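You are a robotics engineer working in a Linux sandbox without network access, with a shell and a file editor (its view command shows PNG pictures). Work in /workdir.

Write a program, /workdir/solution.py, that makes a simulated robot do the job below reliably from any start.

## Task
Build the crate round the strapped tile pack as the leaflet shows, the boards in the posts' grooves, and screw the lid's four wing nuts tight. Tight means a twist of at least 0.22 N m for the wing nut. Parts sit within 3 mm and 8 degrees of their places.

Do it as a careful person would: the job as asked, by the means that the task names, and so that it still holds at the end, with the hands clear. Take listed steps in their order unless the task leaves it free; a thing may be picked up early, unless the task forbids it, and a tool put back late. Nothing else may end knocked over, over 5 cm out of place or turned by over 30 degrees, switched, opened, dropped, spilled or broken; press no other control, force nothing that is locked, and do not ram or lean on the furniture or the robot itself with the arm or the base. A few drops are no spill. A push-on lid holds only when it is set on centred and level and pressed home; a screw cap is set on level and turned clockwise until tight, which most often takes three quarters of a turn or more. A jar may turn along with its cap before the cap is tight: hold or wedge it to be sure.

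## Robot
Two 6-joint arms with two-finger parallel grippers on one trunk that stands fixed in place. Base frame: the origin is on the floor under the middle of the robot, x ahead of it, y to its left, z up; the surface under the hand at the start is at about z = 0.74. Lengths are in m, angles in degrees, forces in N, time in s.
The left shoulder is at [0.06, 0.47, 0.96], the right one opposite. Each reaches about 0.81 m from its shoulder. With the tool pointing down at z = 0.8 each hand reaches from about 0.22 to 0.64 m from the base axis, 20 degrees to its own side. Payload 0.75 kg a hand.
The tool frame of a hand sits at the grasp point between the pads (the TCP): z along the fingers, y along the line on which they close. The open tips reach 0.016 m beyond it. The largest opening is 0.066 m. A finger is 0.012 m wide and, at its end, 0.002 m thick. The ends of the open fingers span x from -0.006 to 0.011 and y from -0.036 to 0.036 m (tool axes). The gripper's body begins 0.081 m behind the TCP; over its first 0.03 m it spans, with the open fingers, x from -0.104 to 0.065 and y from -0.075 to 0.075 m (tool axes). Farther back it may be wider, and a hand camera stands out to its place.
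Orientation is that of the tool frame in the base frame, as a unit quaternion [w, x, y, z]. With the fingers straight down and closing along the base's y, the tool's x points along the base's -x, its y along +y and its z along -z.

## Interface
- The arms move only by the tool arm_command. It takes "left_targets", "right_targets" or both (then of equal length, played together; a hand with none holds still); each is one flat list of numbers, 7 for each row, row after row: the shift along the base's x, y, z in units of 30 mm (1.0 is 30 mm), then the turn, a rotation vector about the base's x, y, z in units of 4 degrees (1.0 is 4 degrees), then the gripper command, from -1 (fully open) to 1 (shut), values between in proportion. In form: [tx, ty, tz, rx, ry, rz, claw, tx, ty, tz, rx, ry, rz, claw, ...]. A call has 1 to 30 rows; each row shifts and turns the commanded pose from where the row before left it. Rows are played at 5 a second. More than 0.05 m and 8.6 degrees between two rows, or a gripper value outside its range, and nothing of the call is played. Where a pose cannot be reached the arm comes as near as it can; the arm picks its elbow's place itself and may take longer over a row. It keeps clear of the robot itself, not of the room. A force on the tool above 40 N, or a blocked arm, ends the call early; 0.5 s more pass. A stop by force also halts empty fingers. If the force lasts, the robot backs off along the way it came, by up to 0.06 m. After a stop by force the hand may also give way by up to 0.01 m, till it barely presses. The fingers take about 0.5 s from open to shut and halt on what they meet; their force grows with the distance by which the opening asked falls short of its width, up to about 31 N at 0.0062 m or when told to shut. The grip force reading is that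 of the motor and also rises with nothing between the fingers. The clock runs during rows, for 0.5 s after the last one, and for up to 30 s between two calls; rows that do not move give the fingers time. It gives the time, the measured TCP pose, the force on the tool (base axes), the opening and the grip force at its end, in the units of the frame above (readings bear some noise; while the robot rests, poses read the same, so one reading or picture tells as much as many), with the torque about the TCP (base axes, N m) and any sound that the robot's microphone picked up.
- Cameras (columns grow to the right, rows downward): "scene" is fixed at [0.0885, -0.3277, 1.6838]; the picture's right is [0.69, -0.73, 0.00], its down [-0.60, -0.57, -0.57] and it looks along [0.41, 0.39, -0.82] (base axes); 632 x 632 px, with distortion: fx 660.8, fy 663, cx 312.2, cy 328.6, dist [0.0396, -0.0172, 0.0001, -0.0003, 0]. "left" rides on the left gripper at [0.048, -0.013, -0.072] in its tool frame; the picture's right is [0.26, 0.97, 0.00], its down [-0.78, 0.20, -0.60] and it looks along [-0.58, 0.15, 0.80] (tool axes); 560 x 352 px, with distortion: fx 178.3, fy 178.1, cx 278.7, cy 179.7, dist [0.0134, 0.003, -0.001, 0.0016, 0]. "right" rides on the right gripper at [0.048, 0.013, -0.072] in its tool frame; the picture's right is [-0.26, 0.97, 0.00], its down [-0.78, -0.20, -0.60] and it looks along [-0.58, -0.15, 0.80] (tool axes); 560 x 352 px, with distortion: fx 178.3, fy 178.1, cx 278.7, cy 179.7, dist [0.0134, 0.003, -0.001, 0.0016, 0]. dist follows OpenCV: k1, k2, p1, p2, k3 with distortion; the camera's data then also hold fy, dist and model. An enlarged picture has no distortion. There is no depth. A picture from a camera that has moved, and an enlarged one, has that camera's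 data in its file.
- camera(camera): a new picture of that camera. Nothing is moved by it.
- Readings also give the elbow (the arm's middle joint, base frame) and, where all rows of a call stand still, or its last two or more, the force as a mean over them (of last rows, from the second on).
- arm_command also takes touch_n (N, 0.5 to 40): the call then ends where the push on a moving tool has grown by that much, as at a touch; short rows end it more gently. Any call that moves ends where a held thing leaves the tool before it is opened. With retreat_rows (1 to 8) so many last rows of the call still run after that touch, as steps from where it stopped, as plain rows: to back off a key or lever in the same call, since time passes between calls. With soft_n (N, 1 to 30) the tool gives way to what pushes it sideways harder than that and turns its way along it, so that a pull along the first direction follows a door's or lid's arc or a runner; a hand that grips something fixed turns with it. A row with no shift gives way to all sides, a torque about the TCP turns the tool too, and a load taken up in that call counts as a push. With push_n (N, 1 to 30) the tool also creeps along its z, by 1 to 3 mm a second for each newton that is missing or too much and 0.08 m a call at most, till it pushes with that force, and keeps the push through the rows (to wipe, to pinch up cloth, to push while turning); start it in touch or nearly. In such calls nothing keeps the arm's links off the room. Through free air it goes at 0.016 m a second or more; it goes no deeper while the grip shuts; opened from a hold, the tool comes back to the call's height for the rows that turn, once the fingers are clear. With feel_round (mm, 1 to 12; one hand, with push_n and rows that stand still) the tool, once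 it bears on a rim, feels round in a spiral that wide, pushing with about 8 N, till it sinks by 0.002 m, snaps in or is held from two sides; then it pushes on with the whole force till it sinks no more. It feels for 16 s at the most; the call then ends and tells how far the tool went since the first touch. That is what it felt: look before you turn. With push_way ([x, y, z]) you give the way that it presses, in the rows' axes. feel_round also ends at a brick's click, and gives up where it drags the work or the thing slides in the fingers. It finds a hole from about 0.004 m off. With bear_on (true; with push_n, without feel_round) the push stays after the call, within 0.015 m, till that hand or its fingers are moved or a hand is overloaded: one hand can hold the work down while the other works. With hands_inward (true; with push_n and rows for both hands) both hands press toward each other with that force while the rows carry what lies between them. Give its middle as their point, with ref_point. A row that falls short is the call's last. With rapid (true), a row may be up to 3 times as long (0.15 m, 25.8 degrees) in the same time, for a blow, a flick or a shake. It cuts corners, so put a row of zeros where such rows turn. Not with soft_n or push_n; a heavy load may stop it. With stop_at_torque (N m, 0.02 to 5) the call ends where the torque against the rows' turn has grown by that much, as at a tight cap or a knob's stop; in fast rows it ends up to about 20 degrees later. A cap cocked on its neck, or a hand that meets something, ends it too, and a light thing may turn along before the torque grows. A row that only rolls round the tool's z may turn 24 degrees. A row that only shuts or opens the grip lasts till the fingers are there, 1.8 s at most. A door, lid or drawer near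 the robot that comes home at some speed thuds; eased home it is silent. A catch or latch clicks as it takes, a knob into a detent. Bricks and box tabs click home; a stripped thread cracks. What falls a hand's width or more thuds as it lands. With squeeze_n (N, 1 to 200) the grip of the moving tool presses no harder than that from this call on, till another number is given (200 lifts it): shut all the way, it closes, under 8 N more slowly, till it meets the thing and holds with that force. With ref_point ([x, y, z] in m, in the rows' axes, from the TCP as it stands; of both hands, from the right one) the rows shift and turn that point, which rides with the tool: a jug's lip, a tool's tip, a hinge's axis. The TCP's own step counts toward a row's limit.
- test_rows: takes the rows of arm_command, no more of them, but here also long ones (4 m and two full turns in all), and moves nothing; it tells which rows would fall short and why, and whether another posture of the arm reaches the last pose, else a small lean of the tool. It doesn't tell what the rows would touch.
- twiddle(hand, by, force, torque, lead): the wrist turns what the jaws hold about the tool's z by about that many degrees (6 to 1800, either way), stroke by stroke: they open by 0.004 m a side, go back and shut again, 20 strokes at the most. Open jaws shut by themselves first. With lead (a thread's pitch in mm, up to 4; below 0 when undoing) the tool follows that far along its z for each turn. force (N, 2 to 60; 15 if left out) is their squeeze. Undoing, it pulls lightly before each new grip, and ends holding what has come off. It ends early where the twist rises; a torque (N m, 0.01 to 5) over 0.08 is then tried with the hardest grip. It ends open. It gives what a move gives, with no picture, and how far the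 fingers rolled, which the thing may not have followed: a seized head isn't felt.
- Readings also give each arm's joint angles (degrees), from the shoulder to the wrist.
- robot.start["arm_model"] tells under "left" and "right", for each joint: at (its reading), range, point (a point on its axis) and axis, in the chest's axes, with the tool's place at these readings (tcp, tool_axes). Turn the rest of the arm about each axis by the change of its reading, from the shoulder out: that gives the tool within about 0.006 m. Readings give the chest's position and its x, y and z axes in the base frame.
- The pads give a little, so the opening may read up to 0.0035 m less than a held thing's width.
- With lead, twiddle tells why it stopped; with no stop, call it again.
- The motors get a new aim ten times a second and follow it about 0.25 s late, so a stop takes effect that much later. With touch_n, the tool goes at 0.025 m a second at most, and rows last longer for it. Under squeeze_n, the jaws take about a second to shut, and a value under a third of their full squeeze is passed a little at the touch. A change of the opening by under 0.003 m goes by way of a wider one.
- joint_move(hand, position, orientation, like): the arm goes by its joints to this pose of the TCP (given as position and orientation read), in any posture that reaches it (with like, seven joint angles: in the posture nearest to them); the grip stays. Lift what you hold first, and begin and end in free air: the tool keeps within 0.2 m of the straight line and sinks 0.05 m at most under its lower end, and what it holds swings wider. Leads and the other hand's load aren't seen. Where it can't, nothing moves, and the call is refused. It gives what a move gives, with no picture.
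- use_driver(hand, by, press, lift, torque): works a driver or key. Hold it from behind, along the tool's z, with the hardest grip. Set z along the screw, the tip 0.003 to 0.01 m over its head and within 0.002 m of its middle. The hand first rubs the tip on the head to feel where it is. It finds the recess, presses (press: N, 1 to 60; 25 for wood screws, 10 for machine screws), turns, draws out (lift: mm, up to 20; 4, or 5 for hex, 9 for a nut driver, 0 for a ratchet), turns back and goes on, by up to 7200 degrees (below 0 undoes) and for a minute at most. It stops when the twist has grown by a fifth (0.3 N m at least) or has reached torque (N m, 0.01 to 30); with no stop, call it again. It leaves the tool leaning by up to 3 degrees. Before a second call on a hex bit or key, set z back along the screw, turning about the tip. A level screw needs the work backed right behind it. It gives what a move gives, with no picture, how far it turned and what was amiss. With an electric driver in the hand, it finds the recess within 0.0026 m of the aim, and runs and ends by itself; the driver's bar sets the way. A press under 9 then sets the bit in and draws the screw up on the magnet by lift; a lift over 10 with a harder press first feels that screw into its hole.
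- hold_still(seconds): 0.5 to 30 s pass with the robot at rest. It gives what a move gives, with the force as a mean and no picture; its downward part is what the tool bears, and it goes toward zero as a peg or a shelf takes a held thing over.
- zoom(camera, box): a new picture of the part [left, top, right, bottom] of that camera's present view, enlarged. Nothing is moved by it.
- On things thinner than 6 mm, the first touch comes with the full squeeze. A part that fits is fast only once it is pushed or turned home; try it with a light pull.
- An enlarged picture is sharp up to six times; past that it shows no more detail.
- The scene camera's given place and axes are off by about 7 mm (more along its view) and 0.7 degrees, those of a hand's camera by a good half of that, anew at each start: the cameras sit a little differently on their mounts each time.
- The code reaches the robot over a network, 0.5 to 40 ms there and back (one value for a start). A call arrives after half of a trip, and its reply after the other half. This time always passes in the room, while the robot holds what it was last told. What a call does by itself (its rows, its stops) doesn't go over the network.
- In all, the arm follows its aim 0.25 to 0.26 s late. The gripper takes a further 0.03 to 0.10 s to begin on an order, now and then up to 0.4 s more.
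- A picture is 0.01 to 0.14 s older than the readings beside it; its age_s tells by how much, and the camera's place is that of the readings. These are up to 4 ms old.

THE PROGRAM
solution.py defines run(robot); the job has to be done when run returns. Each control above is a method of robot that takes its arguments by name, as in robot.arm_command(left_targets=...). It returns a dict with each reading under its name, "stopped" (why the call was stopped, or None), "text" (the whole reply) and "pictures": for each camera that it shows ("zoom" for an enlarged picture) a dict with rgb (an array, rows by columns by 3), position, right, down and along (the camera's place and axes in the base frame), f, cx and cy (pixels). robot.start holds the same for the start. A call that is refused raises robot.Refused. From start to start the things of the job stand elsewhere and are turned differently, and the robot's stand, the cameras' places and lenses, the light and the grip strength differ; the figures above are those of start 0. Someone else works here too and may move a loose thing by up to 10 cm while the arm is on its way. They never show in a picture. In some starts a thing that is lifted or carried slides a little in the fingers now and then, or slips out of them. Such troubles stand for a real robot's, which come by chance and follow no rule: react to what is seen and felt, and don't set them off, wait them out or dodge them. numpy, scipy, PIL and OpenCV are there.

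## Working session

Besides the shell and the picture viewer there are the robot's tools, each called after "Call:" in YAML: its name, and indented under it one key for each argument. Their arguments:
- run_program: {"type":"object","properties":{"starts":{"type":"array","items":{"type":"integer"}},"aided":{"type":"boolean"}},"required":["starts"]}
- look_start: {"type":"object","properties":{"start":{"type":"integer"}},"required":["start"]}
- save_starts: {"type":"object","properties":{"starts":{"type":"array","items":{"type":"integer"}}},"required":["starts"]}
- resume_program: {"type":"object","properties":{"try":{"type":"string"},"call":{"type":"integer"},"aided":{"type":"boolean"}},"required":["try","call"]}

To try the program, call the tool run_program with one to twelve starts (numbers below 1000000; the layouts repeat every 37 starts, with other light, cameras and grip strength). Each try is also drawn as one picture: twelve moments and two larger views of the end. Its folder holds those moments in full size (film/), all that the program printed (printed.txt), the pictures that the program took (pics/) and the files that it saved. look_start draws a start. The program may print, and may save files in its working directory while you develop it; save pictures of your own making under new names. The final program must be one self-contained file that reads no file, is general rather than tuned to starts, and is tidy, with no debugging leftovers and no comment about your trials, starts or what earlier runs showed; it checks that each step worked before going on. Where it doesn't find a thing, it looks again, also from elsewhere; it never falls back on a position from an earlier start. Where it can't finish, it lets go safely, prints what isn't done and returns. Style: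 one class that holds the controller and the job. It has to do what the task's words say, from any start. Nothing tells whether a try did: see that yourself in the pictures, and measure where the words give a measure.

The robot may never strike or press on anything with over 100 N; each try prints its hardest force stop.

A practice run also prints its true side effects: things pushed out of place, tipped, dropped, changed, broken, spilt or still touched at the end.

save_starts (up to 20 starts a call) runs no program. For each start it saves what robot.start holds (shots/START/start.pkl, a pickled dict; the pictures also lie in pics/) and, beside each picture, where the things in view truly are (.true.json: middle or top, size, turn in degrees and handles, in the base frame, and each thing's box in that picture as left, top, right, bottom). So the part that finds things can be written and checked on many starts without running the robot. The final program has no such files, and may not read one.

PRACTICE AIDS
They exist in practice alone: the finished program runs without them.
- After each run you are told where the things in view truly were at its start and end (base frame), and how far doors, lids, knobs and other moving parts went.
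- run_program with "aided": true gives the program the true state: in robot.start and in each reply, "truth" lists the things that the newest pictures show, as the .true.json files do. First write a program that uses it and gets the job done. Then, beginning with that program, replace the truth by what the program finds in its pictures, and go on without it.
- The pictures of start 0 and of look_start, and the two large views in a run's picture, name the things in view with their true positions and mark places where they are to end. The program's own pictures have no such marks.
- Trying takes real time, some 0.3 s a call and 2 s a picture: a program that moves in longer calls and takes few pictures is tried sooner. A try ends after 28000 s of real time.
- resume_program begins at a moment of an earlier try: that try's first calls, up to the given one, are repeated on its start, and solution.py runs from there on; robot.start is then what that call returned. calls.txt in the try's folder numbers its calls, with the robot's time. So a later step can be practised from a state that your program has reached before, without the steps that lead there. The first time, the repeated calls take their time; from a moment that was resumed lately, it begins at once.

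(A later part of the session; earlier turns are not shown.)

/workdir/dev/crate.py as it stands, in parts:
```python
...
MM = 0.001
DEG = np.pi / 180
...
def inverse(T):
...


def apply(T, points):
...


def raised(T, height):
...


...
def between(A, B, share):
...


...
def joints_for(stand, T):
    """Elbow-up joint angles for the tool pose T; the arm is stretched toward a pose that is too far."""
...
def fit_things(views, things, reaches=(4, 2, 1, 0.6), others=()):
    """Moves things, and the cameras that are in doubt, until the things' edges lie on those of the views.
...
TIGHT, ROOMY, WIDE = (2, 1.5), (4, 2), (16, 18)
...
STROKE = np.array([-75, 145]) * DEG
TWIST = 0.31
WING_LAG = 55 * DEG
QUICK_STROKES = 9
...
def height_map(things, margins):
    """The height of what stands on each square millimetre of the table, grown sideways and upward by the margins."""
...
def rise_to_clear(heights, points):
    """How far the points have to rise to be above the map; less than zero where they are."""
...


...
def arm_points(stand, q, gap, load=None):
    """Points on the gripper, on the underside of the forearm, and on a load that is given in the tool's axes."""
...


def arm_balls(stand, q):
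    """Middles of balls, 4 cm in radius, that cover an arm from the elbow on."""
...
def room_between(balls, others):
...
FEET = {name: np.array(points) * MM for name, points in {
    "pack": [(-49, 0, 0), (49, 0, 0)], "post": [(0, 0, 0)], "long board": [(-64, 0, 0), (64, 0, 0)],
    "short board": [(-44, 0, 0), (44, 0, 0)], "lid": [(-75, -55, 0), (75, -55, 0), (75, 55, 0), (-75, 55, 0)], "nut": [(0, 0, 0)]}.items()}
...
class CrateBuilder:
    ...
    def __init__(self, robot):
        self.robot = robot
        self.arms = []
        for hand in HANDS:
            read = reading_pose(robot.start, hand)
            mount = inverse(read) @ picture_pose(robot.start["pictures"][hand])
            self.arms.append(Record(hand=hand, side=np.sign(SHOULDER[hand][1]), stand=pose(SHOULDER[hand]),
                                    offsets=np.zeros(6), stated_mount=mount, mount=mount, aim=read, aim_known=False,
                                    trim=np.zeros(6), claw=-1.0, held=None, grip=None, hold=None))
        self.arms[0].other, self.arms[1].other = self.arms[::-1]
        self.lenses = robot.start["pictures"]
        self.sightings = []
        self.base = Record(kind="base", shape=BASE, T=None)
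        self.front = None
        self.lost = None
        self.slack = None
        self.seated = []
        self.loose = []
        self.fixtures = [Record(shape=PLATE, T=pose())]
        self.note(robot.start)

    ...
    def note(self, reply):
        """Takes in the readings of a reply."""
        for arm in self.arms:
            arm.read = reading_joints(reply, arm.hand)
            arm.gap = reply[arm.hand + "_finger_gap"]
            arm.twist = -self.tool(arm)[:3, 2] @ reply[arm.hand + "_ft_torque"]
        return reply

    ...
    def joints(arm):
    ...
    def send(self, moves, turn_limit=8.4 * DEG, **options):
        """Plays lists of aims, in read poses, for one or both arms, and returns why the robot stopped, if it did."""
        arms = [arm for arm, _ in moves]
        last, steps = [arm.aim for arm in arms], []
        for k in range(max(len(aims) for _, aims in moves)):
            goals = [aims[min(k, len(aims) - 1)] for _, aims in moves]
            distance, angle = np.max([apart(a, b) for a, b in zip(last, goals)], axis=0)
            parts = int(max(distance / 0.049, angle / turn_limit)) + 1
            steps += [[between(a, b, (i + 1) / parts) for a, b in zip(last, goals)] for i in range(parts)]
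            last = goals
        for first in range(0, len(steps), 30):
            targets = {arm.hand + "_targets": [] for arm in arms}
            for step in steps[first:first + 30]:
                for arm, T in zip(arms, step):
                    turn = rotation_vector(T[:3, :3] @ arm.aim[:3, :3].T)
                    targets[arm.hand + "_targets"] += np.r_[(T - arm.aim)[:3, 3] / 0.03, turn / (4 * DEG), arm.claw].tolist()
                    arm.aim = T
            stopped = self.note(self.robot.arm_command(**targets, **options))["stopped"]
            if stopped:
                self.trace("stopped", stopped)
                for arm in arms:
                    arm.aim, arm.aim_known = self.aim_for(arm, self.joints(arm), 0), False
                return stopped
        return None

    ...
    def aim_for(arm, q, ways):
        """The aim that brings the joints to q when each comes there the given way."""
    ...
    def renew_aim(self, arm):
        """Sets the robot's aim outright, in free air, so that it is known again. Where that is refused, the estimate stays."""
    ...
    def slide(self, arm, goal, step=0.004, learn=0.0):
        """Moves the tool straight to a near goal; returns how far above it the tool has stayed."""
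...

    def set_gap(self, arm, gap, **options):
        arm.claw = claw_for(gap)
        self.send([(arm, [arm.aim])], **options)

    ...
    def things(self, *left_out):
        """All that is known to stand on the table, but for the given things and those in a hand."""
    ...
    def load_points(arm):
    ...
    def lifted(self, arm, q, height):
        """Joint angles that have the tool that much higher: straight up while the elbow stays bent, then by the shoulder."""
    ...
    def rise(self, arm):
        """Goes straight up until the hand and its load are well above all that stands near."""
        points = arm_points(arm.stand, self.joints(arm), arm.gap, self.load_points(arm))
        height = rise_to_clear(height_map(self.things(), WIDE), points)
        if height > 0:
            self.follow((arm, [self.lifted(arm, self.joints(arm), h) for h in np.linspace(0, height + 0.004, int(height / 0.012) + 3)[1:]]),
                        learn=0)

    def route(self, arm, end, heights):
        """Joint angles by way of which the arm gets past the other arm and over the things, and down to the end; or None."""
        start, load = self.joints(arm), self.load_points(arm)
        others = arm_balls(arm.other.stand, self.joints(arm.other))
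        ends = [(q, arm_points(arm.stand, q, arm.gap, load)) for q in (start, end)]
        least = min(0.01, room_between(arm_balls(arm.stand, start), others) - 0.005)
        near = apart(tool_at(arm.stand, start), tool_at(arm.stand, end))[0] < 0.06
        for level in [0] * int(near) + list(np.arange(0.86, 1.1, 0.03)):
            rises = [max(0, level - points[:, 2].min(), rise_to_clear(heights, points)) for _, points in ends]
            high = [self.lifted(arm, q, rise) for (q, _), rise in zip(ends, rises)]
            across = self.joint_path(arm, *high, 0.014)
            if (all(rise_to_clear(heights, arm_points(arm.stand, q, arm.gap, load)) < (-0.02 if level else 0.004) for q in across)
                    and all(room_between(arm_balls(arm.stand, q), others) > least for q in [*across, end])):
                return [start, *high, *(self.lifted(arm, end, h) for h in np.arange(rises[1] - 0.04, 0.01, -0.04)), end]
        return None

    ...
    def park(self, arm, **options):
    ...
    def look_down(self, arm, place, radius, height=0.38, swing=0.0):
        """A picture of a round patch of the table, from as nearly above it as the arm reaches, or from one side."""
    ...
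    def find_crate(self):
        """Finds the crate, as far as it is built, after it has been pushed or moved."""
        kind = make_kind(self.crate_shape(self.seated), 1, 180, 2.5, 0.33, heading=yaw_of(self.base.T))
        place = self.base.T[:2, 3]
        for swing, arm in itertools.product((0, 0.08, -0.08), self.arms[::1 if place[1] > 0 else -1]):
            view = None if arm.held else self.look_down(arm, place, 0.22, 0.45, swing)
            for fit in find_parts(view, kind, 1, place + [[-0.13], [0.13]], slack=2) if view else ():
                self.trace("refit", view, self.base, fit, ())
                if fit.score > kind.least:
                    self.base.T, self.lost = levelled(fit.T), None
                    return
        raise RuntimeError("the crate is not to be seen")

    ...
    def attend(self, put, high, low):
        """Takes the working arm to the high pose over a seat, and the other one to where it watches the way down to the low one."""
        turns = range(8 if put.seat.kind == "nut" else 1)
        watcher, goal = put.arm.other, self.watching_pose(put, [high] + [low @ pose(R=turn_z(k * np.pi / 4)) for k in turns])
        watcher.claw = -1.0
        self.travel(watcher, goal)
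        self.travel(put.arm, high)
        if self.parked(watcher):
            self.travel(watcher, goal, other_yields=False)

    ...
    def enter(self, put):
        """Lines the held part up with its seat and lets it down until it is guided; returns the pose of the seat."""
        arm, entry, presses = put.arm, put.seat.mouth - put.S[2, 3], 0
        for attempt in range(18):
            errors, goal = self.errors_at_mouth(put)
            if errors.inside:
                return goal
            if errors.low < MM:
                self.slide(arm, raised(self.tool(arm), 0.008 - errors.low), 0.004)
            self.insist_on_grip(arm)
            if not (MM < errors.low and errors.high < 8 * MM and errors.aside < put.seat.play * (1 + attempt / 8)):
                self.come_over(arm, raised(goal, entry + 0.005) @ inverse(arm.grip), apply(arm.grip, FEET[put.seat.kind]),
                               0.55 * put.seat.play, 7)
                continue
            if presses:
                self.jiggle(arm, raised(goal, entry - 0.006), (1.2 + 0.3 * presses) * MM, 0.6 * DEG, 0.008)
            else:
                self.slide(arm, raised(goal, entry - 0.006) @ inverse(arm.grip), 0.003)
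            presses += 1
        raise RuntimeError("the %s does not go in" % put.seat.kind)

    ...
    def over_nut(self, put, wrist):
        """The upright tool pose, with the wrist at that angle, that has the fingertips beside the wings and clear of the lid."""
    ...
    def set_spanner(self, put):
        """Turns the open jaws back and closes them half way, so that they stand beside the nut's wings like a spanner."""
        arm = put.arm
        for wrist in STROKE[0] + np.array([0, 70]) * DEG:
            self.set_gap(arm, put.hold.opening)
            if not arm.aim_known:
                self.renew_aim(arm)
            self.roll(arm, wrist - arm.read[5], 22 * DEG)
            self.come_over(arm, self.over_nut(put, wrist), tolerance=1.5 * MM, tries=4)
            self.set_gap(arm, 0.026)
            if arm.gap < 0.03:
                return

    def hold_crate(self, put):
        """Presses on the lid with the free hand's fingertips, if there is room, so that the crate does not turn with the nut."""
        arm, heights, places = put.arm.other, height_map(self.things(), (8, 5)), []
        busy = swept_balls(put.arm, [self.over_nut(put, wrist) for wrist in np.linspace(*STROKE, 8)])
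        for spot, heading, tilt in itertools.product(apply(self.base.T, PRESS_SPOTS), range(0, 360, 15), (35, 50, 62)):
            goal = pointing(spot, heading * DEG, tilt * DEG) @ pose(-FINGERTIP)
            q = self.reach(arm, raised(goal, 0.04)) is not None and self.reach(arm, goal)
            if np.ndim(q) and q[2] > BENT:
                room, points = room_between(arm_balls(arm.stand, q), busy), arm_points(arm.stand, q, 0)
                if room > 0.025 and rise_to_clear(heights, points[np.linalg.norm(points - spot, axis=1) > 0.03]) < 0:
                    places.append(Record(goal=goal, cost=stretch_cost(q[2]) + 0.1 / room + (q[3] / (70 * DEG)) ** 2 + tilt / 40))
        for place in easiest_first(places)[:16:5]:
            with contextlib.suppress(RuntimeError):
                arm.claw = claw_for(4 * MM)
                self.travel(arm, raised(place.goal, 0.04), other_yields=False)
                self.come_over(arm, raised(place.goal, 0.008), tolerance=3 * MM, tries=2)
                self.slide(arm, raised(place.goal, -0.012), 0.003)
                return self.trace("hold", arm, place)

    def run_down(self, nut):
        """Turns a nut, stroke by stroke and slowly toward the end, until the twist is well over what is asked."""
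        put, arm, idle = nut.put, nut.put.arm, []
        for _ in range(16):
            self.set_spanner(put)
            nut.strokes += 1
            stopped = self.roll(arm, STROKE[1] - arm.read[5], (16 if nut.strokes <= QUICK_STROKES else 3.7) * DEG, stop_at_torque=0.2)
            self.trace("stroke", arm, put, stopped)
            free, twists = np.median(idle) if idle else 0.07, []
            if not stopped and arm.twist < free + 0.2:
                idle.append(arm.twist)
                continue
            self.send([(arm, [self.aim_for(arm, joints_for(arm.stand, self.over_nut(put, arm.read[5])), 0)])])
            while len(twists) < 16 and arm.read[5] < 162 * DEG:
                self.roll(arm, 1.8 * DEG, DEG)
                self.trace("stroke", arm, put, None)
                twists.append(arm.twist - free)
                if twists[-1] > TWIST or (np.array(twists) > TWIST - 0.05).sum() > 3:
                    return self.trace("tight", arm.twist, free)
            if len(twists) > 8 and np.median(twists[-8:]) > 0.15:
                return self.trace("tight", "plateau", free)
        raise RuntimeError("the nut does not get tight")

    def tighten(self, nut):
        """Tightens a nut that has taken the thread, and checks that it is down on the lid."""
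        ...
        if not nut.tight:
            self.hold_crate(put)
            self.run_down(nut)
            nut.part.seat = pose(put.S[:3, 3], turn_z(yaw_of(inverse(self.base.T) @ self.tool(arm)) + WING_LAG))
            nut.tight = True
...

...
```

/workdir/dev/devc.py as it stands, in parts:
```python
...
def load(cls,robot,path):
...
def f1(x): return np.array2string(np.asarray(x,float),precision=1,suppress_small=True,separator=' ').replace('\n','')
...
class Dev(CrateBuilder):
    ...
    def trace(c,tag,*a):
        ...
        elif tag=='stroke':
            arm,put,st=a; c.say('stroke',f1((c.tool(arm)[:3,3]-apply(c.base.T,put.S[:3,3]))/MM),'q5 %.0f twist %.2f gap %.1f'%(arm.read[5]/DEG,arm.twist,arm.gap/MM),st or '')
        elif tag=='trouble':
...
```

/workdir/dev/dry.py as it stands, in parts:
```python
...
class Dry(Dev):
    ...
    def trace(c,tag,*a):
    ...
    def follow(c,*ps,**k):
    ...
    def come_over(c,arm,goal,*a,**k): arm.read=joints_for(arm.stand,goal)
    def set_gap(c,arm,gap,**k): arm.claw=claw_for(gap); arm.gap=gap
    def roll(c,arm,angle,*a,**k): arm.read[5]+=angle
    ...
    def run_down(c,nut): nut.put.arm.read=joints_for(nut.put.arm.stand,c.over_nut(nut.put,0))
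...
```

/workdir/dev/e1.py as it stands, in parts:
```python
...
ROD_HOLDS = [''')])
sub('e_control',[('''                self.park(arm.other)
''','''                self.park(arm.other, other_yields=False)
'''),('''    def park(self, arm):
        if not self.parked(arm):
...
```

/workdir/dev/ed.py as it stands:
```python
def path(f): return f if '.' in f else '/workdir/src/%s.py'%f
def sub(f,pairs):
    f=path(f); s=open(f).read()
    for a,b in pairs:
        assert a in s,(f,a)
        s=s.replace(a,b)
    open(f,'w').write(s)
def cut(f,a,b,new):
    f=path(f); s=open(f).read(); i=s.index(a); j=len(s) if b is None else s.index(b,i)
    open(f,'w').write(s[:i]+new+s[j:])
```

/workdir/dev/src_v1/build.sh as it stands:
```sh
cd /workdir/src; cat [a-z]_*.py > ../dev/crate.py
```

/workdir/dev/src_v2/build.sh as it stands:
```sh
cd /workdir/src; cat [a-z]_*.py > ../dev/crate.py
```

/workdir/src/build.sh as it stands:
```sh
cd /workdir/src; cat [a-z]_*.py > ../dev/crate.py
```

```bash
cd /workdir; grep -l "left the tool" runs/*/log.txt runs/*/printed.txt 2>/dev/null; grep -B3 -A12 "left the tool" runs/04*/log.txt | cut -c1-220 | head -90; echo; for d in runs/04[2-5]*; do echo $d $(grep -c "PLAN\|RELAY" $d/log.txt) $(grep "grip" $d/log.txt | python3 -c "
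import sys,re
n=[]
for l in sys.stdin:
    m=re.findall(r'\[([^\]]*)\]',l)
    if ' grip ' in l and len(m)==2:
        x=[float(v) for v in m[0].split()]; sc=float(l.split(']')[-1].split('/')[0])
        if x[2]<-3.5 and sc>0.35: n.append(x[2])
print(n)"); done
```

```text
runs/043_start1/log.txt
runs/043_start13/log.txt
runs/044_start24/log.txt
runs/044_start28/log.txt
runs/045_start31/log.txt
runs/043_start1/log.txt-519 760s stroke [-0.9 -0.2 21.2] q5 54 twist -0.04 gap 34.6 stopped in row 9 (left hand): the torque grew by the amount asked; the commanded pose is now the measured one
runs/043_start1/log.txt-521 761s stroke [-1.6  0.7 21.3] q5 54 twist 0.55 gap 34.2 
runs/043_start1/log.txt-521 761s tight 0.55107544280952 0.0443405254552367
runs/043_start1/log.txt:522 763s stopped stopped in row 3 (left hand): the held thing left the tool; the commanded pose is now the measured one
runs/043_start1/log.txt-528 766s measure [-0.3 -1.4  0.4][-0.5  0.1 -0. ] 0.55/1965 | [ 2.6 -2.1 -0. ][-0.1  0.1 10.3] 0.13/534 cam [0. 0. 0.][0. 0. 0.]
runs/043_start1/log.txt-528 766s seated [-2.6  3.2  0.2][ -0.5  -0.1 -30.1] 0.13
runs/043_start1/log.txt-528 766s TROUBLE the nut is not down on the lid ['<lambda>', 'fill_seat', 'tighten']
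runs/043_start1/log.txt-533 774s   over [[-0.1 -0.3 -3.5]] [ 0.   0.2 -0.2]
runs/043_start1/log.txt-534 776s   over [[-0.8  0.4 -0.2]] [-0.2 -0.2  0.3]
runs/043_start1/log.txt:536 779s stopped stopped in row 3 (left hand): the held thing left the tool; the commanded pose is now the measured one
runs/043_start1/log.txt:536 779s stroke [ 1.2 -0.  22.5] q5 -61 twist -0.04 gap 24.0 stopped in row 3 (left hand): the held thing left the tool; the commanded pose is now the measured one
runs/043_start1/log.txt-538 780s stroke [ 0.6 -0.3 22.4] q5 -59 twist 0.04 gap 26.5 
runs/043_start1/log.txt-539 781s stroke [ 0.4 -0.4 22.4] q5 -56 twist 0.09 gap 26.5 
runs/043_start1/log.txt-540 782s stroke [ 0.3 -0.3 22.3] q5 -52 twist 0.04 gap 26.5 
runs/043_start1/log.txt-541 783s stroke [ 0.2 -0.2 22.3] q5 -50 twist 0.11 gap 26.5 
runs/043_start1/log.txt-542 784s stroke [-0.1  0.  22.4] q5 -47 twist 0.05 gap 26.5 
runs/043_start1/log.txt-543 785s stroke [-0.1  0.  22.5] q5 -44 twist 0.02 gap 26.5 
runs/043_start1/log.txt-544 786s stroke [-0.1  0.  22.6] q5 -41 twist 0.04 gap 26.5 
runs/043_start1/log.txt-545 787s stroke [-0.   0.  22.6] q5 -38 twist 0.07 gap 26.5 
runs/043_start1/log.txt-546 788s stroke [-0.3  0.2 22.7] q5 -35 twist 0.04 gap 26.5 
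runs/043_start1/log.txt-547 789s stroke [ 0.1 -0.3 22.6] q5 -32 twist 0.00 gap 26.5 
runs/043_start1/log.txt-548 790s stroke [-0.2  0.  22.6] q5 -28 twist 0.06 gap 26.5 
runs/043_start1/log.txt-549 791s stroke [-0.2  0.  22.7] q5 -26 twist 0.05 gap 26.5 
--
runs/043_start13/log.txt-595 851s stroke [ 0.4 -0.2 22.1] q5 5 twist 0.25 gap 26.4 
runs/043_start13/log.txt-596 852s stroke [-0.  -0.8 22.2] q5 6 twist 0.61 gap 27.0 
runs/043_start13/log.txt-596 852s tight 0.6102400318686078 0.03964557149464144
runs/043_start13/log.txt:597 853s stopped stopped in row 3 (right hand): the held thing left the tool; the commanded pose is now the measured one
runs/043_start13/log.txt-603 856s measure [ 0.3 -1.1  0.5][-0.4 -0.1 -0. ] 0.51/1714 | [ 1.8 -2.6  1.4][ 0.4 -0.4 -0.7] 0.36/506 cam [0. 0. 0.][0. 0. 0.]
runs/043_start13/log.txt-603 856s seated [-1.1  0.4  0.3][  0.1   0.5 149.3] 0.36
runs/043_start13/log.txt-603 856s PLAN nut right tilt 0 [-75. -55. 140.] from [ 308.5 -449.7] short 0 cost 2.5
runs/043_start13/log.txt-607 867s refit nut [0.3 0.3 0. ][0.2 0.2 2.1] 0.52/0.42/144
runs/043_start13/log.txt-609 870s   over [[ 1.1  0.1 -2.5]] [-0.2 -0.4  0.3]
runs/043_start13/log.txt-610 870s refit nut [-0.1  0.  -0.1][0.2 0.3 0.1] 0.51/0.42/144
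runs/043_start13/log.txt-611 872s grasp [-0.5 -0.3 -0.4]
runs/043_start13/log.txt-612 872s shut 36.9
runs/043_start13/log.txt-614 874s grip right [-0.5  0.5  0.2][ 0.6  0.1 -0. ] 0.48/0.39/115
runs/043_start13/log.txt-618 886s grip right [-0.3  0.3 -0.6][-0.9  0.  -0. ] 0.43/0.36/115
runs/043_start13/log.txt-621 886s measure [ 0.1 -0.7  0.4][-0.3 -0.   0. ] 0.60/1875 | [-0.5 -0.6  0.7][-0.7  0.1 -0. ] 0.44/348 cam [0. 0. 0.][0. 0. 0.]
runs/043_start13/log.txt-621 886s align [[-0.3 -2.2 18.8]]
--
runs/043_start13/log.txt-873 1270s stroke [-1.1  0.4 20.4] q5 40 twist 0.28 gap 26.0 
runs/043_start13/log.txt-874 1271s stroke [-1.2 -0.  20.5] q5 41 twist 0.59 gap 26.9 
runs/043_start13/log.txt-874 1271s tight 0.5874260781327293 0.08
runs/043_start13/log.txt:875 1272s stopped stopped in row 3 (right hand): the held thing left the tool; the commanded pose is now the measured one
runs/043_start13/log.txt-881 1275s measure [-0.4 -1.1 -0.3][-0.  -0.4 -0.1] 0.11/2595 | [-0.3 -2.4 -0.9][ 0.1 -0.1 -0.5] 0.40/492 cam [0. 0. 0.][0. 0. 0.]
runs/043_start13/log.txt-881 1275s TROUBLE the crate is not where it was ['<lambda>', 'fill_seat', 'tighten', 'sits', 'measure', 'lose']
runs/043_start13/log.txt-883 1281s refit base [  9.2 -22.   -0.1][ -0.6  -0.3 -15.1] 0.63/0.58/979
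runs/043_start13/log.txt-888 1288s   over [[-0.2  0.3 -2.8]] [0.1 0.  0.1]
runs/043_start13/log.txt-890 1292s stopped stopped in row 10 (right hand): the torque grew by the amount asked; the commanded pose is now the measured one
runs/043_start13/log.txt-890 1292s stroke [-0.5 -0.  24.3] q5 46 twist 0.00 gap 25.7 stopped in row 10 (right hand): the torque grew by the amount asked; the commanded pose is now the measured one
runs/043_start13/log.txt-892 1293s stroke [ 0.6  0.7 23.6] q5 48 twist 0.05 gap 25.7 
runs/043_start13/log.txt-893 1294s stroke [ 1.   0.4 23.6] q5 51 twist 0.04 gap 25.7 
runs/043_start13/log.txt-894 1295s stroke [ 1.1  0.3 23.6] q5 54 twist 0.07 gap 25.7 
runs/043_start13/log.txt-895 1296s stroke [ 0.4  0.5 23.6] q5 57 twist 0.05 gap 25.7 
runs/043_start13/log.txt-896 1297s stroke [ 0.1  0.4 23.7] q5 59 twist 0.26 gap 26.0 
runs/043_start13/log.txt-897 1298s stroke [ 0.1 -0.  23.7] q5 61 twist 0.56 gap 26.8 
--
runs/044_start24/log.txt-860 1141s grasp [ 0.2  0.6 -0.8]
runs/044_start24/log.txt-861 1142s shut 21.5
runs/044_start24/log.txt-863 1144s grip right [-0.3  0.   0.6][-0.  -0.  -0.2] 0.57/0.27/138
runs/044_start24/log.txt:865 1150s stopped stopped in row 2 (right hand): the held thing left the tool; the commanded pose is now the measured one
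runs/044_start24/log.txt-868 1158s TROUBLE the lid has slipped out of the fingers ['<lambda>', 'fill_seat', 'enter', 'errors_at_mouth', 'measure', 'check_grip', 'load', 'lose']
runs/044_start24/log.txt-885 1180s stock lid [ 544.4 -120.1   -0.7] wide 0.48/0.01 close 0.43/0.00 n 0.72
runs/044_start24/log.txt-899 1196s stock lid [ 523.3 -140.2  -90.7] wide 0.77/0.70 close 0.76/0.62 n 0.68
runs/044_start24/log.txt-900 1198s PLAN lid right tilt 20 [  0.   0. 132.] from [ 523.3 -140.2] short 0 cost 5.0
runs/044_start24/log.txt-902 1204s refit lid [ 0.6 -0.4  0.8][ 0.3 -0.1  1.6] 0.07/0.00/215
runs/044_start24/log.txt-902 1204s TROUBLE the lid is not where it was ['<lambda>', 'fill_seat', 'pick', 'grasp', 'refit', 'lose']
runs/044_start24/log.txt-905 1207s stock lid [549.6 -96.6 -90.9] wide 0.76/0.69 close 0.72/0.57 n 0.76
runs/044_start24/log.txt-905 1207s PLAN lid right tilt 20 [  0.   0. 132.] from [549.6 -96.6] short 0 cost 5.5
runs/044_start24/log.txt-907 1211s refit lid [-0.1  0.4  0.2][ 0.1 -0.1 -0. ] 0.63/0.29/186
runs/044_start24/log.txt-909 1214s   over [[ 4.6  1.3 -0.6]] [0.1 0.3 0.1]
runs/044_start24/log.txt-910 1216s   over [[1.6 2.1 2. ]] [-0.1  0.2  0.1]
runs/044_start24/log.txt-911 1217s   over [[4.6 1.1 3.8]] [-1.   0.5  0.1]
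--
runs/044_start28/log.txt-204 272s measure [0.  0.2 0. ][ 0.3  0.  -0. ] 0.63/2459 | [-0.6 -1.1 -3.2][-0.2  1.3 -0.4] 0.31/859 cam [0. 0. 0.][0. 0. 0.]
runs/044_start28/log.txt-204 272s align [[ 8.2 -0.8  2. ] [ 8.1 -1.6  4.4]]
runs/044_start28/log.txt-204 272s TROUBLE the pack has slid in the fingers ['<lambda>', 'fill_seat', 'enter', 'insist_on_grip']
runs/044_start28/log.txt:209 290s stopped stopped in row 4 (left hand): the held thing left the tool; the commanded pose is now the measured one
runs/044_start28/log.txt-211 292s TROUBLE the pack has slipped out of the fingers ['empty_hands', 'set_down', 'check_grip', 'load', 'lose']
runs/044_start28/log.txt-215 295s stock pack [601.4 470.8  -4.1] wide 0.56/0.50 close 0.54/0.44 n 0.67
runs/044_start28/log.txt-215 295s PLAN pack left tilt 20 [ 0.  0. 28.] from [601.4 470.8] short 0 cost 4.3
runs/044_start28/log.txt-217 298s refit pack [0.8 1.2 0.8][ 0.6 -0.2  0.5] 0.49/0.40/351
runs/044_start28/log.txt-218 299s   over [[ 0.4  0.6 -1.9]] [ 0.2 -0.2  0.1]
runs/044_start28/log.txt-219 299s refit pack [-0.7  0.3  0.1][0.1 0.1 0.1] 0.49/0.39/358
runs/044_start28/log.txt-220 302s grasp [-0.  -0.4  0.4]
runs/044_start28/log.txt-221 303s shut 23.6
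runs/044_start28/log.txt-223 304s grip left [ 0.9 -0.3  1.2][ 0.2 -0.6  0. ] 0.55/0.45/286
runs/044_start28/log.txt-229 321s grip left [ 0.2 -0.8 -7.8][-0.2  0.1 -0.2] 0.63/0.54/293
runs/044_start28/log.txt-232 321s measure [0.1 0.2 0.1][ 0.2 -0.1  0. ] 0.63/2438 | [ 0.1 -0.8 -0.2][-0.2  0.  -0.1] 0.56/916 cam [0. 0. 0.][0. 0. 0.]

runs/042_start1 18 []
runs/042_start11 15 []
runs/042_start14 16 []
runs/042_start15 9 []
runs/042_start17 7 [-8.5]
runs/042_start26 22 [-12.4]
runs/042_start3 18 []
runs/042_start4 20 []
runs/042_start7 17 [-4.3, -8.6, -4.1]
runs/042_start9 16 []
runs/043_start1 9 []
runs/043_start11 15 [-7.5]
runs/043_start13 14 []
runs/043_start26 11 []
runs/044_start18 22 []
runs/044_start19 24 []
runs/044_start21 23 [-3.6, -4.9]
runs/044_start22 20 []
runs/044_start23 24 []
runs/044_start24 29 [-27.9, -3.9]
runs/044_start27 22 [-7.6]
runs/044_start28 25 [-19.0, -7.8, -8.3, -4.3]
runs/045_start21 17 [-21.2]
runs/045_start22 24 []
runs/045_start23 19 []
runs/045_start31 24 [-22.5]
```

```bash
cd /workdir/dev; sed -n 688,751p ../runs/045_start31/log.txt | grep -v over | cut -c1-230; python3 - <<'E'
from devc import *
import glob
for f in sorted(glob.glob('../runs/045_start31/ms/*.pkl'),key=lambda f:int(f.split('/')[-1][:-4])):
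    n=int(f.split('/')[-1][:-4])
    if not 1235<n<1325: continue
    d=pickle.load(open(f,'rb')); th=d['things']; views=[fat(v) for v in d['views']]
    base,fit,lid=fit_things(views,th,(4,2,1,0.6,0.4),d['others'])
    rod=th[0].shape.rods[0]; tip=np.r_[rod[:2],0.151]
    R=th[0].T[:3,:3]; 
    if 'O' not in globals(): O=th[0].T.copy(); O[:3,3]=apply(th[0].T,tip)
    I=inverse(O)
    print(n,'start',f1(apply(I@th[0].T,tip)/MM),'rod',f1(apply(I@base.T,tip)/MM),'%.2f/%d'%(base.score,base.count),'lid',f1(apply(I@lid.T,tip-[0,0,0.132])/MM),'nut',f1((I@fit.T)[:3,3]/MM),'tool',f1((I@d['tool'])[:3,3]/MM))
E
```

```text
1244 1845s grip left [0.1 0.6 1. ][0.7 0.1 0.1] 0.54/0.48/115
1247 1845s measure [-0.4  0.2 -0.1][-0. -0.  0.] 0.34/70 | [ 0.1 -0.4 -0.6][-0.6  0.   0.1] 0.53/450 | [-0.1 -0.   0.1][-0.1 -0.1  0. ] 0.59/716 cam [0. 0. 0.][0. 0. 0.]
1247 1845s align [[-0.9 -1.6  5.7]]
1249 1847s grip left [0.1 0.4 0.7][0.7 0.1 0.1] 0.51/0.45/115
1252 1847s measure [0.8 0.6 0.2][-0.  0. -0.] 0.43/40 | [ 0.2 -0.7 -1. ][-0.9 -0.   0. ] 0.52/448 | [-0.1  0.   0. ][-0.1 -0.1 -0. ] 0.58/718 cam [0. 0. 0.][0. 0. 0.]
1252 1847s align [[1.  1.4 4.8]]
1260 1860s grip left [0.1 0.6 1. ][0.9 0.1 0.1] 0.53/0.46/115
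1263 1860s measure [-1.  -0.1 -0.2][ 0.  0. -0.] 0.35/68 | [ 0.2 -0.5 -0.8][-0.8  0.   0. ] 0.53/446 | [-0.2 -0.   0.2][-0.1 -0.3 -0. ] 0.59/708 cam [0. 0. 0.][0. 0. 0.]
1263 1860s align [[-1.6 -1.5  5.5]]
1270 1870s grip left [0.1 0.5 0.8][0.8 0.1 0.1] 0.54/0.47/115
1273 1870s measure [0.6 0.4 0.1][ 0.  0. -0.] 0.48/40 | [ 0.2 -0.6 -1. ][-0.9  0.   0. ] 0.53/448 | [-0.1  0.   0.1][-0.1 -0.1 -0. ] 0.59/721 cam [0. 0. 0.][0. 0. 0.]
1273 1870s align [[0.3 2.2 5. ]]
1277 1876s grip left [0.1 0.5 0.9][0.6 0.1 0.1] 0.53/0.48/115
1280 1876s measure [-1.  -0.1 -0.2][ 0.  0. -0.] 0.37/68 | [ 0.2 -0.4 -0.7][-0.6  0.   0.1] 0.53/448 | [-0.2 -0.   0.1][-0.1 -0.2 -0. ] 0.58/723 cam [0. 0. 0.][0. 0. 0.]
1280 1876s align [[ 0.  -1.5  5.8]]
1288 1888s grip left [0.1 0.4 0.6][0.5 0.1 0.1] 0.54/0.49/115
1291 1888s measure [1.  0.6 0.2][-0.  0. -0.] 0.44/42 | [ 0.2 -0.5 -0.8][-0.5 -0.   0. ] 0.53/448 | [-0.1  0.1  0. ][-0.1 -0.1 -0. ] 0.59/729 cam [0. 0. 0.][0. 0. 0.]
1291 1888s align [[0.3 2.  5. ]]
1296 1896s grip left [0.1 0.6 0.9][0.7 0.1 0.1] 0.52/0.46/115
1299 1896s measure [-0.5  0.1 -0.1][-0. -0. -0.] 0.34/72 | [ 0.2 -0.5 -0.8][-0.8  0.   0. ] 0.53/448 | [-0.1 -0.   0.1][-0.1 -0.2 -0. ] 0.60/714 cam [0. 0. 0.][0. 0. 0.]
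1299 1896s align [[-0.2 -1.9  5.6]]
1303 1901s grip left [0.1 0.4 0.7][0.6 0.1 0.1] 0.54/0.48/115
1306 1901s measure [-0.1  0.2  0. ][0. 0. 0.] 0.50/40 | [ 0.2 -0.4 -0.7][-0.5  0.   0. ] 0.53/448 | [-0.1 -0.   0.1][-0.1 -0.1 -0. ] 0.58/719 cam [0. 0. 0.][0. 0. 0.]
1306 1901s align [[0.5 0.4 4. ]]
1308 1903s grip left [0.1 0.3 1. ][-0.5  0.1  0.1] 0.53/0.46/115
1311 1903s measure [-0.1  0.3  0. ][0. 0. 0.] 0.62/12 | [ 0.2 -0.7 -1. ][-1.4  0.   0.1] 0.53/450 | [-0.1 -0.   0.1][-0.1 -0.   0. ] 0.57/698 cam [0. 0. 0.][0. 0. 0.]
1311 1903s align [[0.1 1.  1.1]]
1314 1913s grip left [0.1 0.  0.7][-0.3  0.   0. ] 0.50/0.42/115
1317 1913s measure [-0.1  0.3  0. ][0. 0. 0.] 0.34/8 | [ 0.2 -0.3 -0.5][-0.3  0.1  0.1] 0.51/450 | [-0.2 -0.   0.1][-0.1 -0.2  0. ] 0.57/680 cam [0. 0. 0.][0. 0. 0.]
1317 1913s align [[-0.1 -0.9 -2.4]]
1319 1919s grip left [ 0.1 -0.3  1.2][0.7 0.  0. ] 0.40/0.30/115
1322 1919s measure [ 0. -0. -0.][-0. -0. -0.] 0.34/2 | [-0.   0.6  0.7][1.6 0.1 0.1] 0.39/286 | [ 0. -0.  0.][-0. -0. -0.] 0.59/723 cam [0. 0. 0.][0. 0. 0.]
1322 1919s align [[ 0.3 -0.6 -3.9]]
1238 start [ 0. -0.  0.] rod [1.1 0.6 0.2] 0.54/98 lid [-0.1 -0.   0.2] nut [ 0.4  0.9 16.2] tool [ 1.6  1.3 36.9]
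1247 start [-0.3  0.1  0.4] rod [-0.8  0.3  0.3] 0.34/70 lid [-0.4  0.2  0.8] nut [1.1 0.3 6.1] tool [ 2.4  0.8 26.4]
1252 start [ 0.  -0.1 -0. ] rod [0.9 0.6 0.2] 0.43/40 lid [-0.1 -0.   0.2] nut [-0.9  0.7  4.9] tool [ 0.2  1.1 25.7]
1263 start [-0.2  0.1 -0. ] rod [-1.2  0.  -0.2] 0.35/68 lid [-0.5  0.1  0.6] nut [ 0.8 -0.6  5.3] tool [ 2.1  0.  25.8]
1273 start [-0.3  0.2 -0.1] rod [0.3 0.6 0.1] 0.48/40 lid [-0.4  0.2  0.2] nut [-1.7 -0.3  5.1] tool [-0.5  0.2 25.8]
1280 start [-0.1  0.1 -0. ] rod [-1.1  0.  -0.2] 0.37/68 lid [-0.4  0.1  0.4] nut [0.2 0.8 5.6] tool [ 1.5  1.3 26.1]
1291 start [ 0.   0.  -0.1] rod [1.  0.7 0.1] 0.44/42 lid [-0.2  0.1  0.1] nut [-0.9 -0.1  5.1] tool [ 0.3  0.2 25.8]
1299 start [-0.   0.  -0.1] rod [-0.5  0.1 -0.1] 0.34/72 lid [-0.3  0.   0.4] nut [1.2 1.  5.5] tool [ 2.5  1.4 26.1]
1306 start [ 0.1 -0.1  0.2] rod [0.  0.1 0.3] 0.50/40 lid [-0.1 -0.1  0.6] nut [-0.6  0.4  4.3] tool [ 0.7  0.9 24.9]
1311 start [-0.  -0.3 -0. ] rod [-0.1  0.  -0. ] 0.62/12 lid [-0.1 -0.2  0.3] nut [-1.1 -0.4  1.1] tool [-0.   0.  21.6]
1317 start [-0.5 -1.  -0.2] rod [-0.7 -0.6 -0.2] 0.34/8 lid [-0.8 -1.   0.2] nut [ 0.1 -0.3 -2.6] tool [ 1.4  0.2 17.6]
1322 start [-0.8 -0.7  0.6] rod [-0.8 -0.7  0.6] 0.34/2 lid [-0.8 -0.7  0.7] nut [-0.4 -0.2 -3.3] tool [ 0.2  0.8 15. ]
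```

```bash
cd /workdir/dev; python3 - <<'E'
from ed import *
sub('e_control',[
("""        \"\"\"Plays lists of aims, in read poses, for one or both arms, and returns why the robot stopped, if it did.\"\"\"
""","""        \"\"\"Plays lists of aims, in read poses, for one or both arms, and returns why the robot stopped, if it did.

        A stop makes the robot drop the aims of both arms.
        \"\"\"
"""),
("""                for arm in arms:
                    arm.aim, arm.aim_known = self.aim_for(arm, self.joints(arm), 0), False
""","""                for arm in self.arms:
                    arm.aim, arm.aim_known = self.aim_for(arm, self.joints(arm), 0), False
"""),
("""        \"\"\"Goes straight up until the hand and its load are well above all that stands near.\"\"\"
        points = arm_points(arm.stand, self.joints(arm), arm.gap, self.load_points(arm))
        height = rise_to_clear(height_map(self.things(), WIDE), points)
        if height > 0:
            self.follow((arm, [self.lifted(arm, self.joints(arm), h) for h in np.linspace(0, height + 0.004, int(height / 0.012) + 3)[1:]]),
                        learn=0)
""","""        \"\"\"Goes straight up until the hand and its load are well above all that stands near, or the other arm is in the way.\"\"\"
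        start = self.joints(arm)
        height = rise_to_clear(height_map(self.things(), WIDE), arm_points(arm.stand, start, arm.gap, self.load_points(arm)))
        if height > 0:
            path = (self.lifted(arm, start, h) for h in np.linspace(0, height + 0.004, int(height / 0.012) + 3)[1:])
            path = list(itertools.takewhile(lambda q: self.keeps_apart(arm, q), path))
            if path:
                self.follow((arm, path), learn=0)

    def keeps_apart(self, arm, q):
        \"\"\"Whether the arm with these joint angles has room from the other one, or else hardly less than it has now.\"\"\"
        others = arm_balls(arm.other.stand, self.joints(arm.other))
        now, then = (room_between(arm_balls(arm.stand, angles), others) for angles in (self.joints(arm), q))
        return then > min(0.01, now - 0.005)
"""),
("""        others = arm_balls(arm.other.stand, self.joints(arm.other))
        ends = [(q, arm_points(arm.stand, q, arm.gap, load)) for q in (start, end)]
        least = min(0.01, room_between(arm_balls(arm.stand, start), others) - 0.005)
""","""        ends = [(q, arm_points(arm.stand, q, arm.gap, load)) for q in (start, end)]
"""),
("""and all(room_between(arm_balls(arm.stand, q), others) > least for q in [*across, end])):""",
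 """and all(self.keeps_apart(arm, q) for q in [high[0], *across, end])):"""),
])
sub('g_handle',[
("""        turns = range(8 if put.seat.kind == "nut" else 1)
        watcher, goal""","""        self.rise(put.arm)
        turns = range(8 if put.seat.kind == "nut" else 1)
        watcher, goal"""),
("""        arm, entry, presses = put.arm, put.seat.mouth - put.S[2, 3], 0
""","""        arm, entry, presses, target = put.arm, put.seat.mouth - put.S[2, 3], 0, None
"""),
("""                self.come_over(arm, raised(goal, entry + 0.005) @ inverse(arm.grip), apply(arm.grip, FEET[put.seat.kind]),
                               0.55 * put.seat.play, 7)
                continue
""","""                seen = raised(goal, entry + 0.005) @ inverse(arm.grip)
                target = between(target, seen, 0.6) if attempt > 1 and target is not None and errors.aside < 3 * MM else seen
                self.come_over(arm, target, apply(arm.grip, FEET[put.seat.kind]), 0.55 * put.seat.play, 7)
                continue
"""),
("""            presses += 1
""","""            presses, target = presses + 1, None
"""),
])
sub('f_look',[
("""            view = None if arm.held else self.look_down(arm, place, 0.22, 0.45, swing)
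""","""            self.park(arm.other)
            view = None if arm.held else self.look_down(arm, place, 0.22, 0.45, swing)
"""),
])
sub('d_room',[("WING_LAG = 55 * DEG","SPANNER, WING_LAG = 21.5 * MM, 49 * DEG")])
sub('h_job',[
("""            self.set_gap(arm, 0.026)
            if arm.gap < 0.03:
""","""            self.set_gap(arm, SPANNER)
            if arm.gap < SPANNER + 4 * MM:
"""),
("""        \"\"\"Presses on the lid with the free hand's fingertips, if there is room, so that the crate does not turn with the nut.\"\"\"
""","""        \"\"\"Presses on the lid with the free hand's fingertips, so that the crate does not turn with the nut; False if there is no room.\"\"\"
"""),
("""                return self.trace("hold", arm, place)
""","""                self.trace("hold", arm, place)
                return True
        return False
"""),
("""        put, arm, idle = nut.put, nut.put.arm, []
        for _ in range(16):
            self.set_spanner(put)
            nut.strokes += 1
            stopped = self.roll(arm, STROKE[1] - arm.read[5], (16 if nut.strokes <= QUICK_STROKES else 3.7) * DEG, stop_at_torque=0.2)
""","""        put, arm, idle = nut.put, nut.put.arm, []
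        holding = self.hold_crate(put)
        for _ in range(18):
            self.set_spanner(put)
            nut.strokes += 1
            step, torque = (16 * DEG, 0.2) if nut.strokes <= QUICK_STROKES else (3.7 * DEG, 0.14)
            stopped = self.roll(arm, STROKE[1] - arm.read[5], step, stop_at_torque=torque)
"""),
("""            self.send([(arm, [self.aim_for(arm, joints_for(arm.stand, self.over_nut(put, arm.read[5])), 0)])])
""","""            if stopped and holding:
                self.send([(arm.other, [raised(arm.other.aim, -0.006)])])
            self.send([(arm, [self.aim_for(arm, joints_for(arm.stand, self.over_nut(put, arm.read[5])), 0)])])
"""),
("""            self.hold_crate(put)
            self.run_down(nut)
""","""            self.run_down(nut)
"""),
])
E
sh ../src/build.sh; sed -n 1,200p dry.py; grep -n "left the tool" -B3 -A5 ../runs/045_start31/log.txt | cut -c1-200
```

```text
from t_st import *
class Dry(Dev):
    pics=False
    def trace(c,tag,*a):
        if tag=='plan':
            p=a[0]; T=c.base.T@p.put.S@p.put.hold.G; e=p.put.seat.mouth-p.put.S[2,3]+p.put.seat.hover
            q=joints_for(p.put.arm.stand,raised(T,e))[2]/DEG; qt=joints_for(p.take.arm.stand,raised(p.part.T@p.take.hold.G,0.045))[2]/DEG
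            c.out.append('%s%s%d%s'%(p.part.kind[:2],p.put.arm.hand[0].upper(),p.put.hold.tilt,('(q%.0f)'%q if q<42 else '')+('(t%.0f)'%qt if qt<42 else '')+('(as)' if p.take.hold.square else '')))
        elif tag=='relay':
            p=a[0]; qt=joints_for(p.take.arm.stand,raised(p.part.T@p.take.hold.G,0.045))[2]/DEG; qs=joints_for(p.take.arm.stand,raised(p.T@(p.take.hold.square or p.take.hold).G,0.045))[2]/DEG
            c.out.append('r:%s%s%d%s'%(p.part.kind[:2],p.take.arm.hand[0].upper(),p.take.hold.tilt,('(t%.0f)'%qt if qt<42 else '')+('(s%.0f)'%qs if qs<42 else '')+('^' if p.T[2,3]>0.8 else '')+('(as)' if p.take.hold.square else '')))
        elif tag=='hold': c.out.append('H%.1f/%.0f'%(a[1].cost,np.arccos(-a[1].goal[2,2])/DEG))
        elif tag=='trouble':
            import traceback; c.out.append('TROUBLE[%s %s]'%(a[0],[f.name for f in traceback.extract_tb(a[0].__traceback__)][2:]))
    def follow(c,*ps,**k):
        for a,p in ps:
            if len(p)>2: c.minq=min(c.minq,min(q[2] for q in p)/DEG)
            a.read=p[-1]-a.offsets; a.gap=(1-a.claw)*0.033 if a.claw<1 else a.gap
    def renew_aim(c,arm): arm.aim_known=True
    def come_over(c,arm,goal,*a,**k): arm.read=joints_for(arm.stand,goal)
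    def set_gap(c,arm,gap,**k): arm.claw=claw_for(gap); arm.gap=gap
    def roll(c,arm,angle,*a,**k): arm.read[5]+=angle
    def refit(c,arm,part): pass
    def check_grip(c,arm): pass
    def grasp(c,arm,part,hold):
        arm.read=joints_for(arm.stand,part.T@hold.G); arm.gap=hold.width; arm.claw=1; return inverse((hold.square or hold).G)
    def enter(c,put):
        goal=c.base.T@put.S; put.arm.read=joints_for(put.arm.stand,raised(goal,put.seat.mouth-put.S[2,3]-0.003)@put.hold.G); return goal
    def errors_at_mouth(c,put): return Record(inside=True),None
    def sits(c,*a): return True
    def run_down(c,nut): nut.put.arm.read=joints_for(nut.put.arm.stand,c.over_nut(nut.put,0))
    def prepare(c):
        for a in c.arms: a.read=joints_for(a.stand,c.parking_pose(a))
    def survey(c): pass
    def find_front(c): pass
def one(s):
    c=make(s); c.__class__=Dry; c.out=[]; c.minq=99; rng=np.random.default_rng(s+int(os.environ.get('SEED',0)))
    for k,r in (('lid',0.13),('post',0.05),('short board',0.07),('nut',0.05)):
      while c.missing(k):
        T=on_table(rng.uniform(c.front+0.04,0.66),rng.uniform(-0.52,-0.02),rng.uniform(0,6))
        if looked_up(room_map(c.things(),c.front),T[:3,3])>r: c.loose.append(Record(kind=k,shape=KINDS[k].shape,T=T))
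    if not c.all_found(): return '%d incomplete %s'%(s,[k for k in HOLDS if c.missing(k)])
    t=time.time(); c.build(); return '%d n%d minq %.0f %.0fs '%(s,len(c.seated),c.minq,time.time()-t)+' '.join(c.out)
if __name__=='__main__':
    import multiprocessing as mp
    with mp.Pool(2) as p:
        for o in p.imap(one,map(int,sys.argv[1:])): print(o,flush=True)
645-1160 1692s   over [[ 0.6  0.  -0.6]] [-0.2  0.1 -0.2]
646-1163 1712s stopped stopped in row 24 (left hand): the torque grew by the amount asked; the commanded pose is now the measured one
647-1163 1712s stroke [-1.1  2.1 21.7] q5 116 twist 0.01 gap 26.2 stopped in row 24 (left hand): the torque grew by the amount asked; the commanded pose is now the measured one
648:1164 1712s stopped stopped in row 1 (left hand): the held thing left the tool; the commanded pose is now the measured one
649-1165 1713s stroke [-1.5  1.6 21.8] q5 116 twist 0.08 gap 26.1 
650-1166 1715s stroke [-1.4  1.5 22.6] q5 118 twist 0.24 gap 27.1 
651-1167 1716s stroke [-1.   1.2 22.4] q5 119 twist 0.33 gap 27.5 
652-1168 1717s stroke [-0.5  1.6 22.3] q5 120 twist 0.54 gap 28.2 
653-1168 1717s tight 0.5406009670511863 0.05031089603856392
--
776-1385 2048s   over [[-0.6  0.6 -2. ]] [ 0.2 -0.2 -0. ]
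777-1388 2062s stopped stopped in row 19 (left hand): the torque grew by the amount asked; the commanded pose is now the measured one
778-1388 2062s stroke [-1.7  0.9 21.1] q5 101 twist 0.06 gap 26.1 stopped in row 19 (left hand): the torque grew by the amount asked; the commanded pose is now the measured one
779:1389 2063s stopped stopped in row 1 (left hand): the held thing left the tool; the commanded pose is now the measured one
780-1390 2064s stroke [-2.2 -0.2 21.1] q5 102 twist -0.01 gap 26.1 
781-1391 2064s stroke [-2.3 -0.3 21.1] q5 103 twist -0.03 gap 26.1 
782-1392 2065s stroke [-2.4 -0.4 21.1] q5 105 twist 0.04 gap 26.8 
783-1393 2067s stroke [-2.4 -0.5 20.9] q5 107 twist 0.19 gap 27.3 
784-1394 2068s stroke [-2.4 -0.4 20.9] q5 108 twist 0.37 gap 27.3 
```

```bash
cd /workdir/dev; python3 - <<'E'
from ed import *
sub('e_control',[
("trim=np.zeros(6), claw=-1.0, held=None,","trim=np.zeros(6), claw=-1.0, pressing=False, held=None,"),
("""        A stop makes the robot drop the aims of both arms.
""","""        At a stop the robot drops the aims of both arms, so a hand that holds the crate down is made to press anew.
"""),
("""        last, steps = [arm.aim for arm in arms], []
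""","""        last, steps = [arm.aim for arm in arms], []
        for arm in arms:
            arm.pressing = False
"""),
("""                    arm.aim, arm.aim_known = self.aim_for(arm, self.joints(arm), 0), False
                return stopped
""","""                    arm.aim, arm.aim_known = self.aim_for(arm, self.joints(arm), 0), False
                if arms[0].other.pressing:
                    self.press_down(arms[0].other, 0.006)
                return stopped
"""),
("""    def set_gap(self, arm, gap, **options):""","""    def press_down(self, arm, depth):
        \"\"\"Lowers the aim of a hand that rests on something.\"\"\"
        self.send([(arm, [raised(arm.aim, -depth * share) for share in (0.5, 1)])])
        arm.pressing = True

    def set_gap(self, arm, gap, **options):"""),
])
sub('h_job',[
("so that the crate does not turn with the nut; False if there is no room.","if there is room, so that the crate does not turn with the nut."),
("""                self.slide(arm, raised(place.goal, -0.012), 0.003)
                self.trace("hold", arm, place)
                return True
        return False
""","""                self.slide(arm, raised(place.goal, -0.006), 0.003)
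                self.press_down(arm, 0.006)
                return self.trace("hold", arm, place)
"""),
("        holding = self.hold_crate(put)\n",""),
("""            if stopped and holding:
                self.send([(arm.other, [raised(arm.other.aim, -0.006)])])
""",""),
("""            self.run_down(nut)
""","""            self.hold_crate(put)
            self.run_down(nut)
"""),
])
sub('devc.py',[("arm.gap/MM),st or '')","arm.gap/MM),'Fo',c.robot.last[arm.other.hand+'_contact_force'],(st or '')[:60])")])
sub('dry.py',[("    def renew_aim(","    def press_down(c,*a): pass\n    def renew_aim(")])
E
sh ../src/build.sh; OMP_NUM_THREADS=1 python3 dry.py 0 1 2 9 21 23 33 | cut -c1-330; cp crate.py ../solution.py
```

```text
0 n18 minq 42 12s r:poL0 paL0 poL0 poL0 poL0 poL20 shL10 shL20 loL0 loL0 r:shR0 shL0 shL-10 loL0 loL30(t42) liR-30 r:nuR0 nuL0 H4.0/62 r:nuR0 nuL0 r:nuR0 nuL0 H3.7/50 r:nuR0 nuL0
1 n18 minq 39 13s paL0 poL0 poL0 poL0 poL10 shL10 r:shR0 shL0 loL0 loL0 r:shR0 shL0 r:shR0 shL0 loL0 loL0 liR50(q39) r:nuR0 nuL0 H4.6/50 r:nuR0 nuL0 H4.3/62 r:nuR0 nuL0 H3.8/50 r:nuR0 nuL0
2 n18 minq 40 13s r:poL0 r:poL0 r:shR0 r:shR0 r:nuR0 paL10 poL0 poL0 poL0 poL30 shR0 r:shR20 shL10 loL0 loL0 shR0 r:shR20 shL10 loL0 loL10 liR10 nuR0 H3.3/62 nuR0 H3.9/62 r:nuR0^ nuL0 H3.6/62 r:nuR10^ nuL0 H3.9/62
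9 n18 minq 40 11s r:poR0 paL10 poL0 poR0 poL0 poL30 shR0 shR10 loL0 loL-20(q41) shR0 shR10 loL0 loL30 liR0 nuR0 H3.2/50 nuR0 H3.6/62 r:nuR10 nuR0 H4.7/62 r:nuR30^ nuL0 H3.7/62
21 n18 minq 42 12s r:poL0 r:poR0 paL10 poL0 poL0 poL0 poR10 shR0 shR20 loL0(t42) loL-10 shR0 shR20 loL20 loL30 liR10 nuR0 H3.5/62 nuR0 H3.4/50 r:nuR0^ nuL0 H3.6/62 r:nuR10^ nuL0 H3.9/50
23 n18 minq 42 15s r:poR0 r:nuR0 r:nuR10 paL0 poL0 poL0 poL0 r:poR0 poL0 shL10 r:shR0 shL0 loL0 loL0 r:shR0 shL0 r:shR0 shL0 loL0 loL0 r:liR0 liL30 r:nuR0 nuL0 H3.7/50 r:nuR0 nuL0 H3.8/62 r:nuR0 nuL0 r:nuR10 nuL0
33 n10 minq 42 9s r:poR0 r:poL0 paL10 poR0 poL0 poL0 poL10 shR0 r:shR20 shL0 loL0 loL0 shR0 TROUBLE[there is no way to bring the next part into reach ['fill_seat', 'within_grasp', 'relay']] TROUBLE[there is no way to bring the next part into reach ['fill_seat', 'within_grasp', 'relay']] TROUBLE[there is no way to bring the next 
Not done: the upper boards, the lid, the wing nuts, because there is no way to bring the next part into reach.
```

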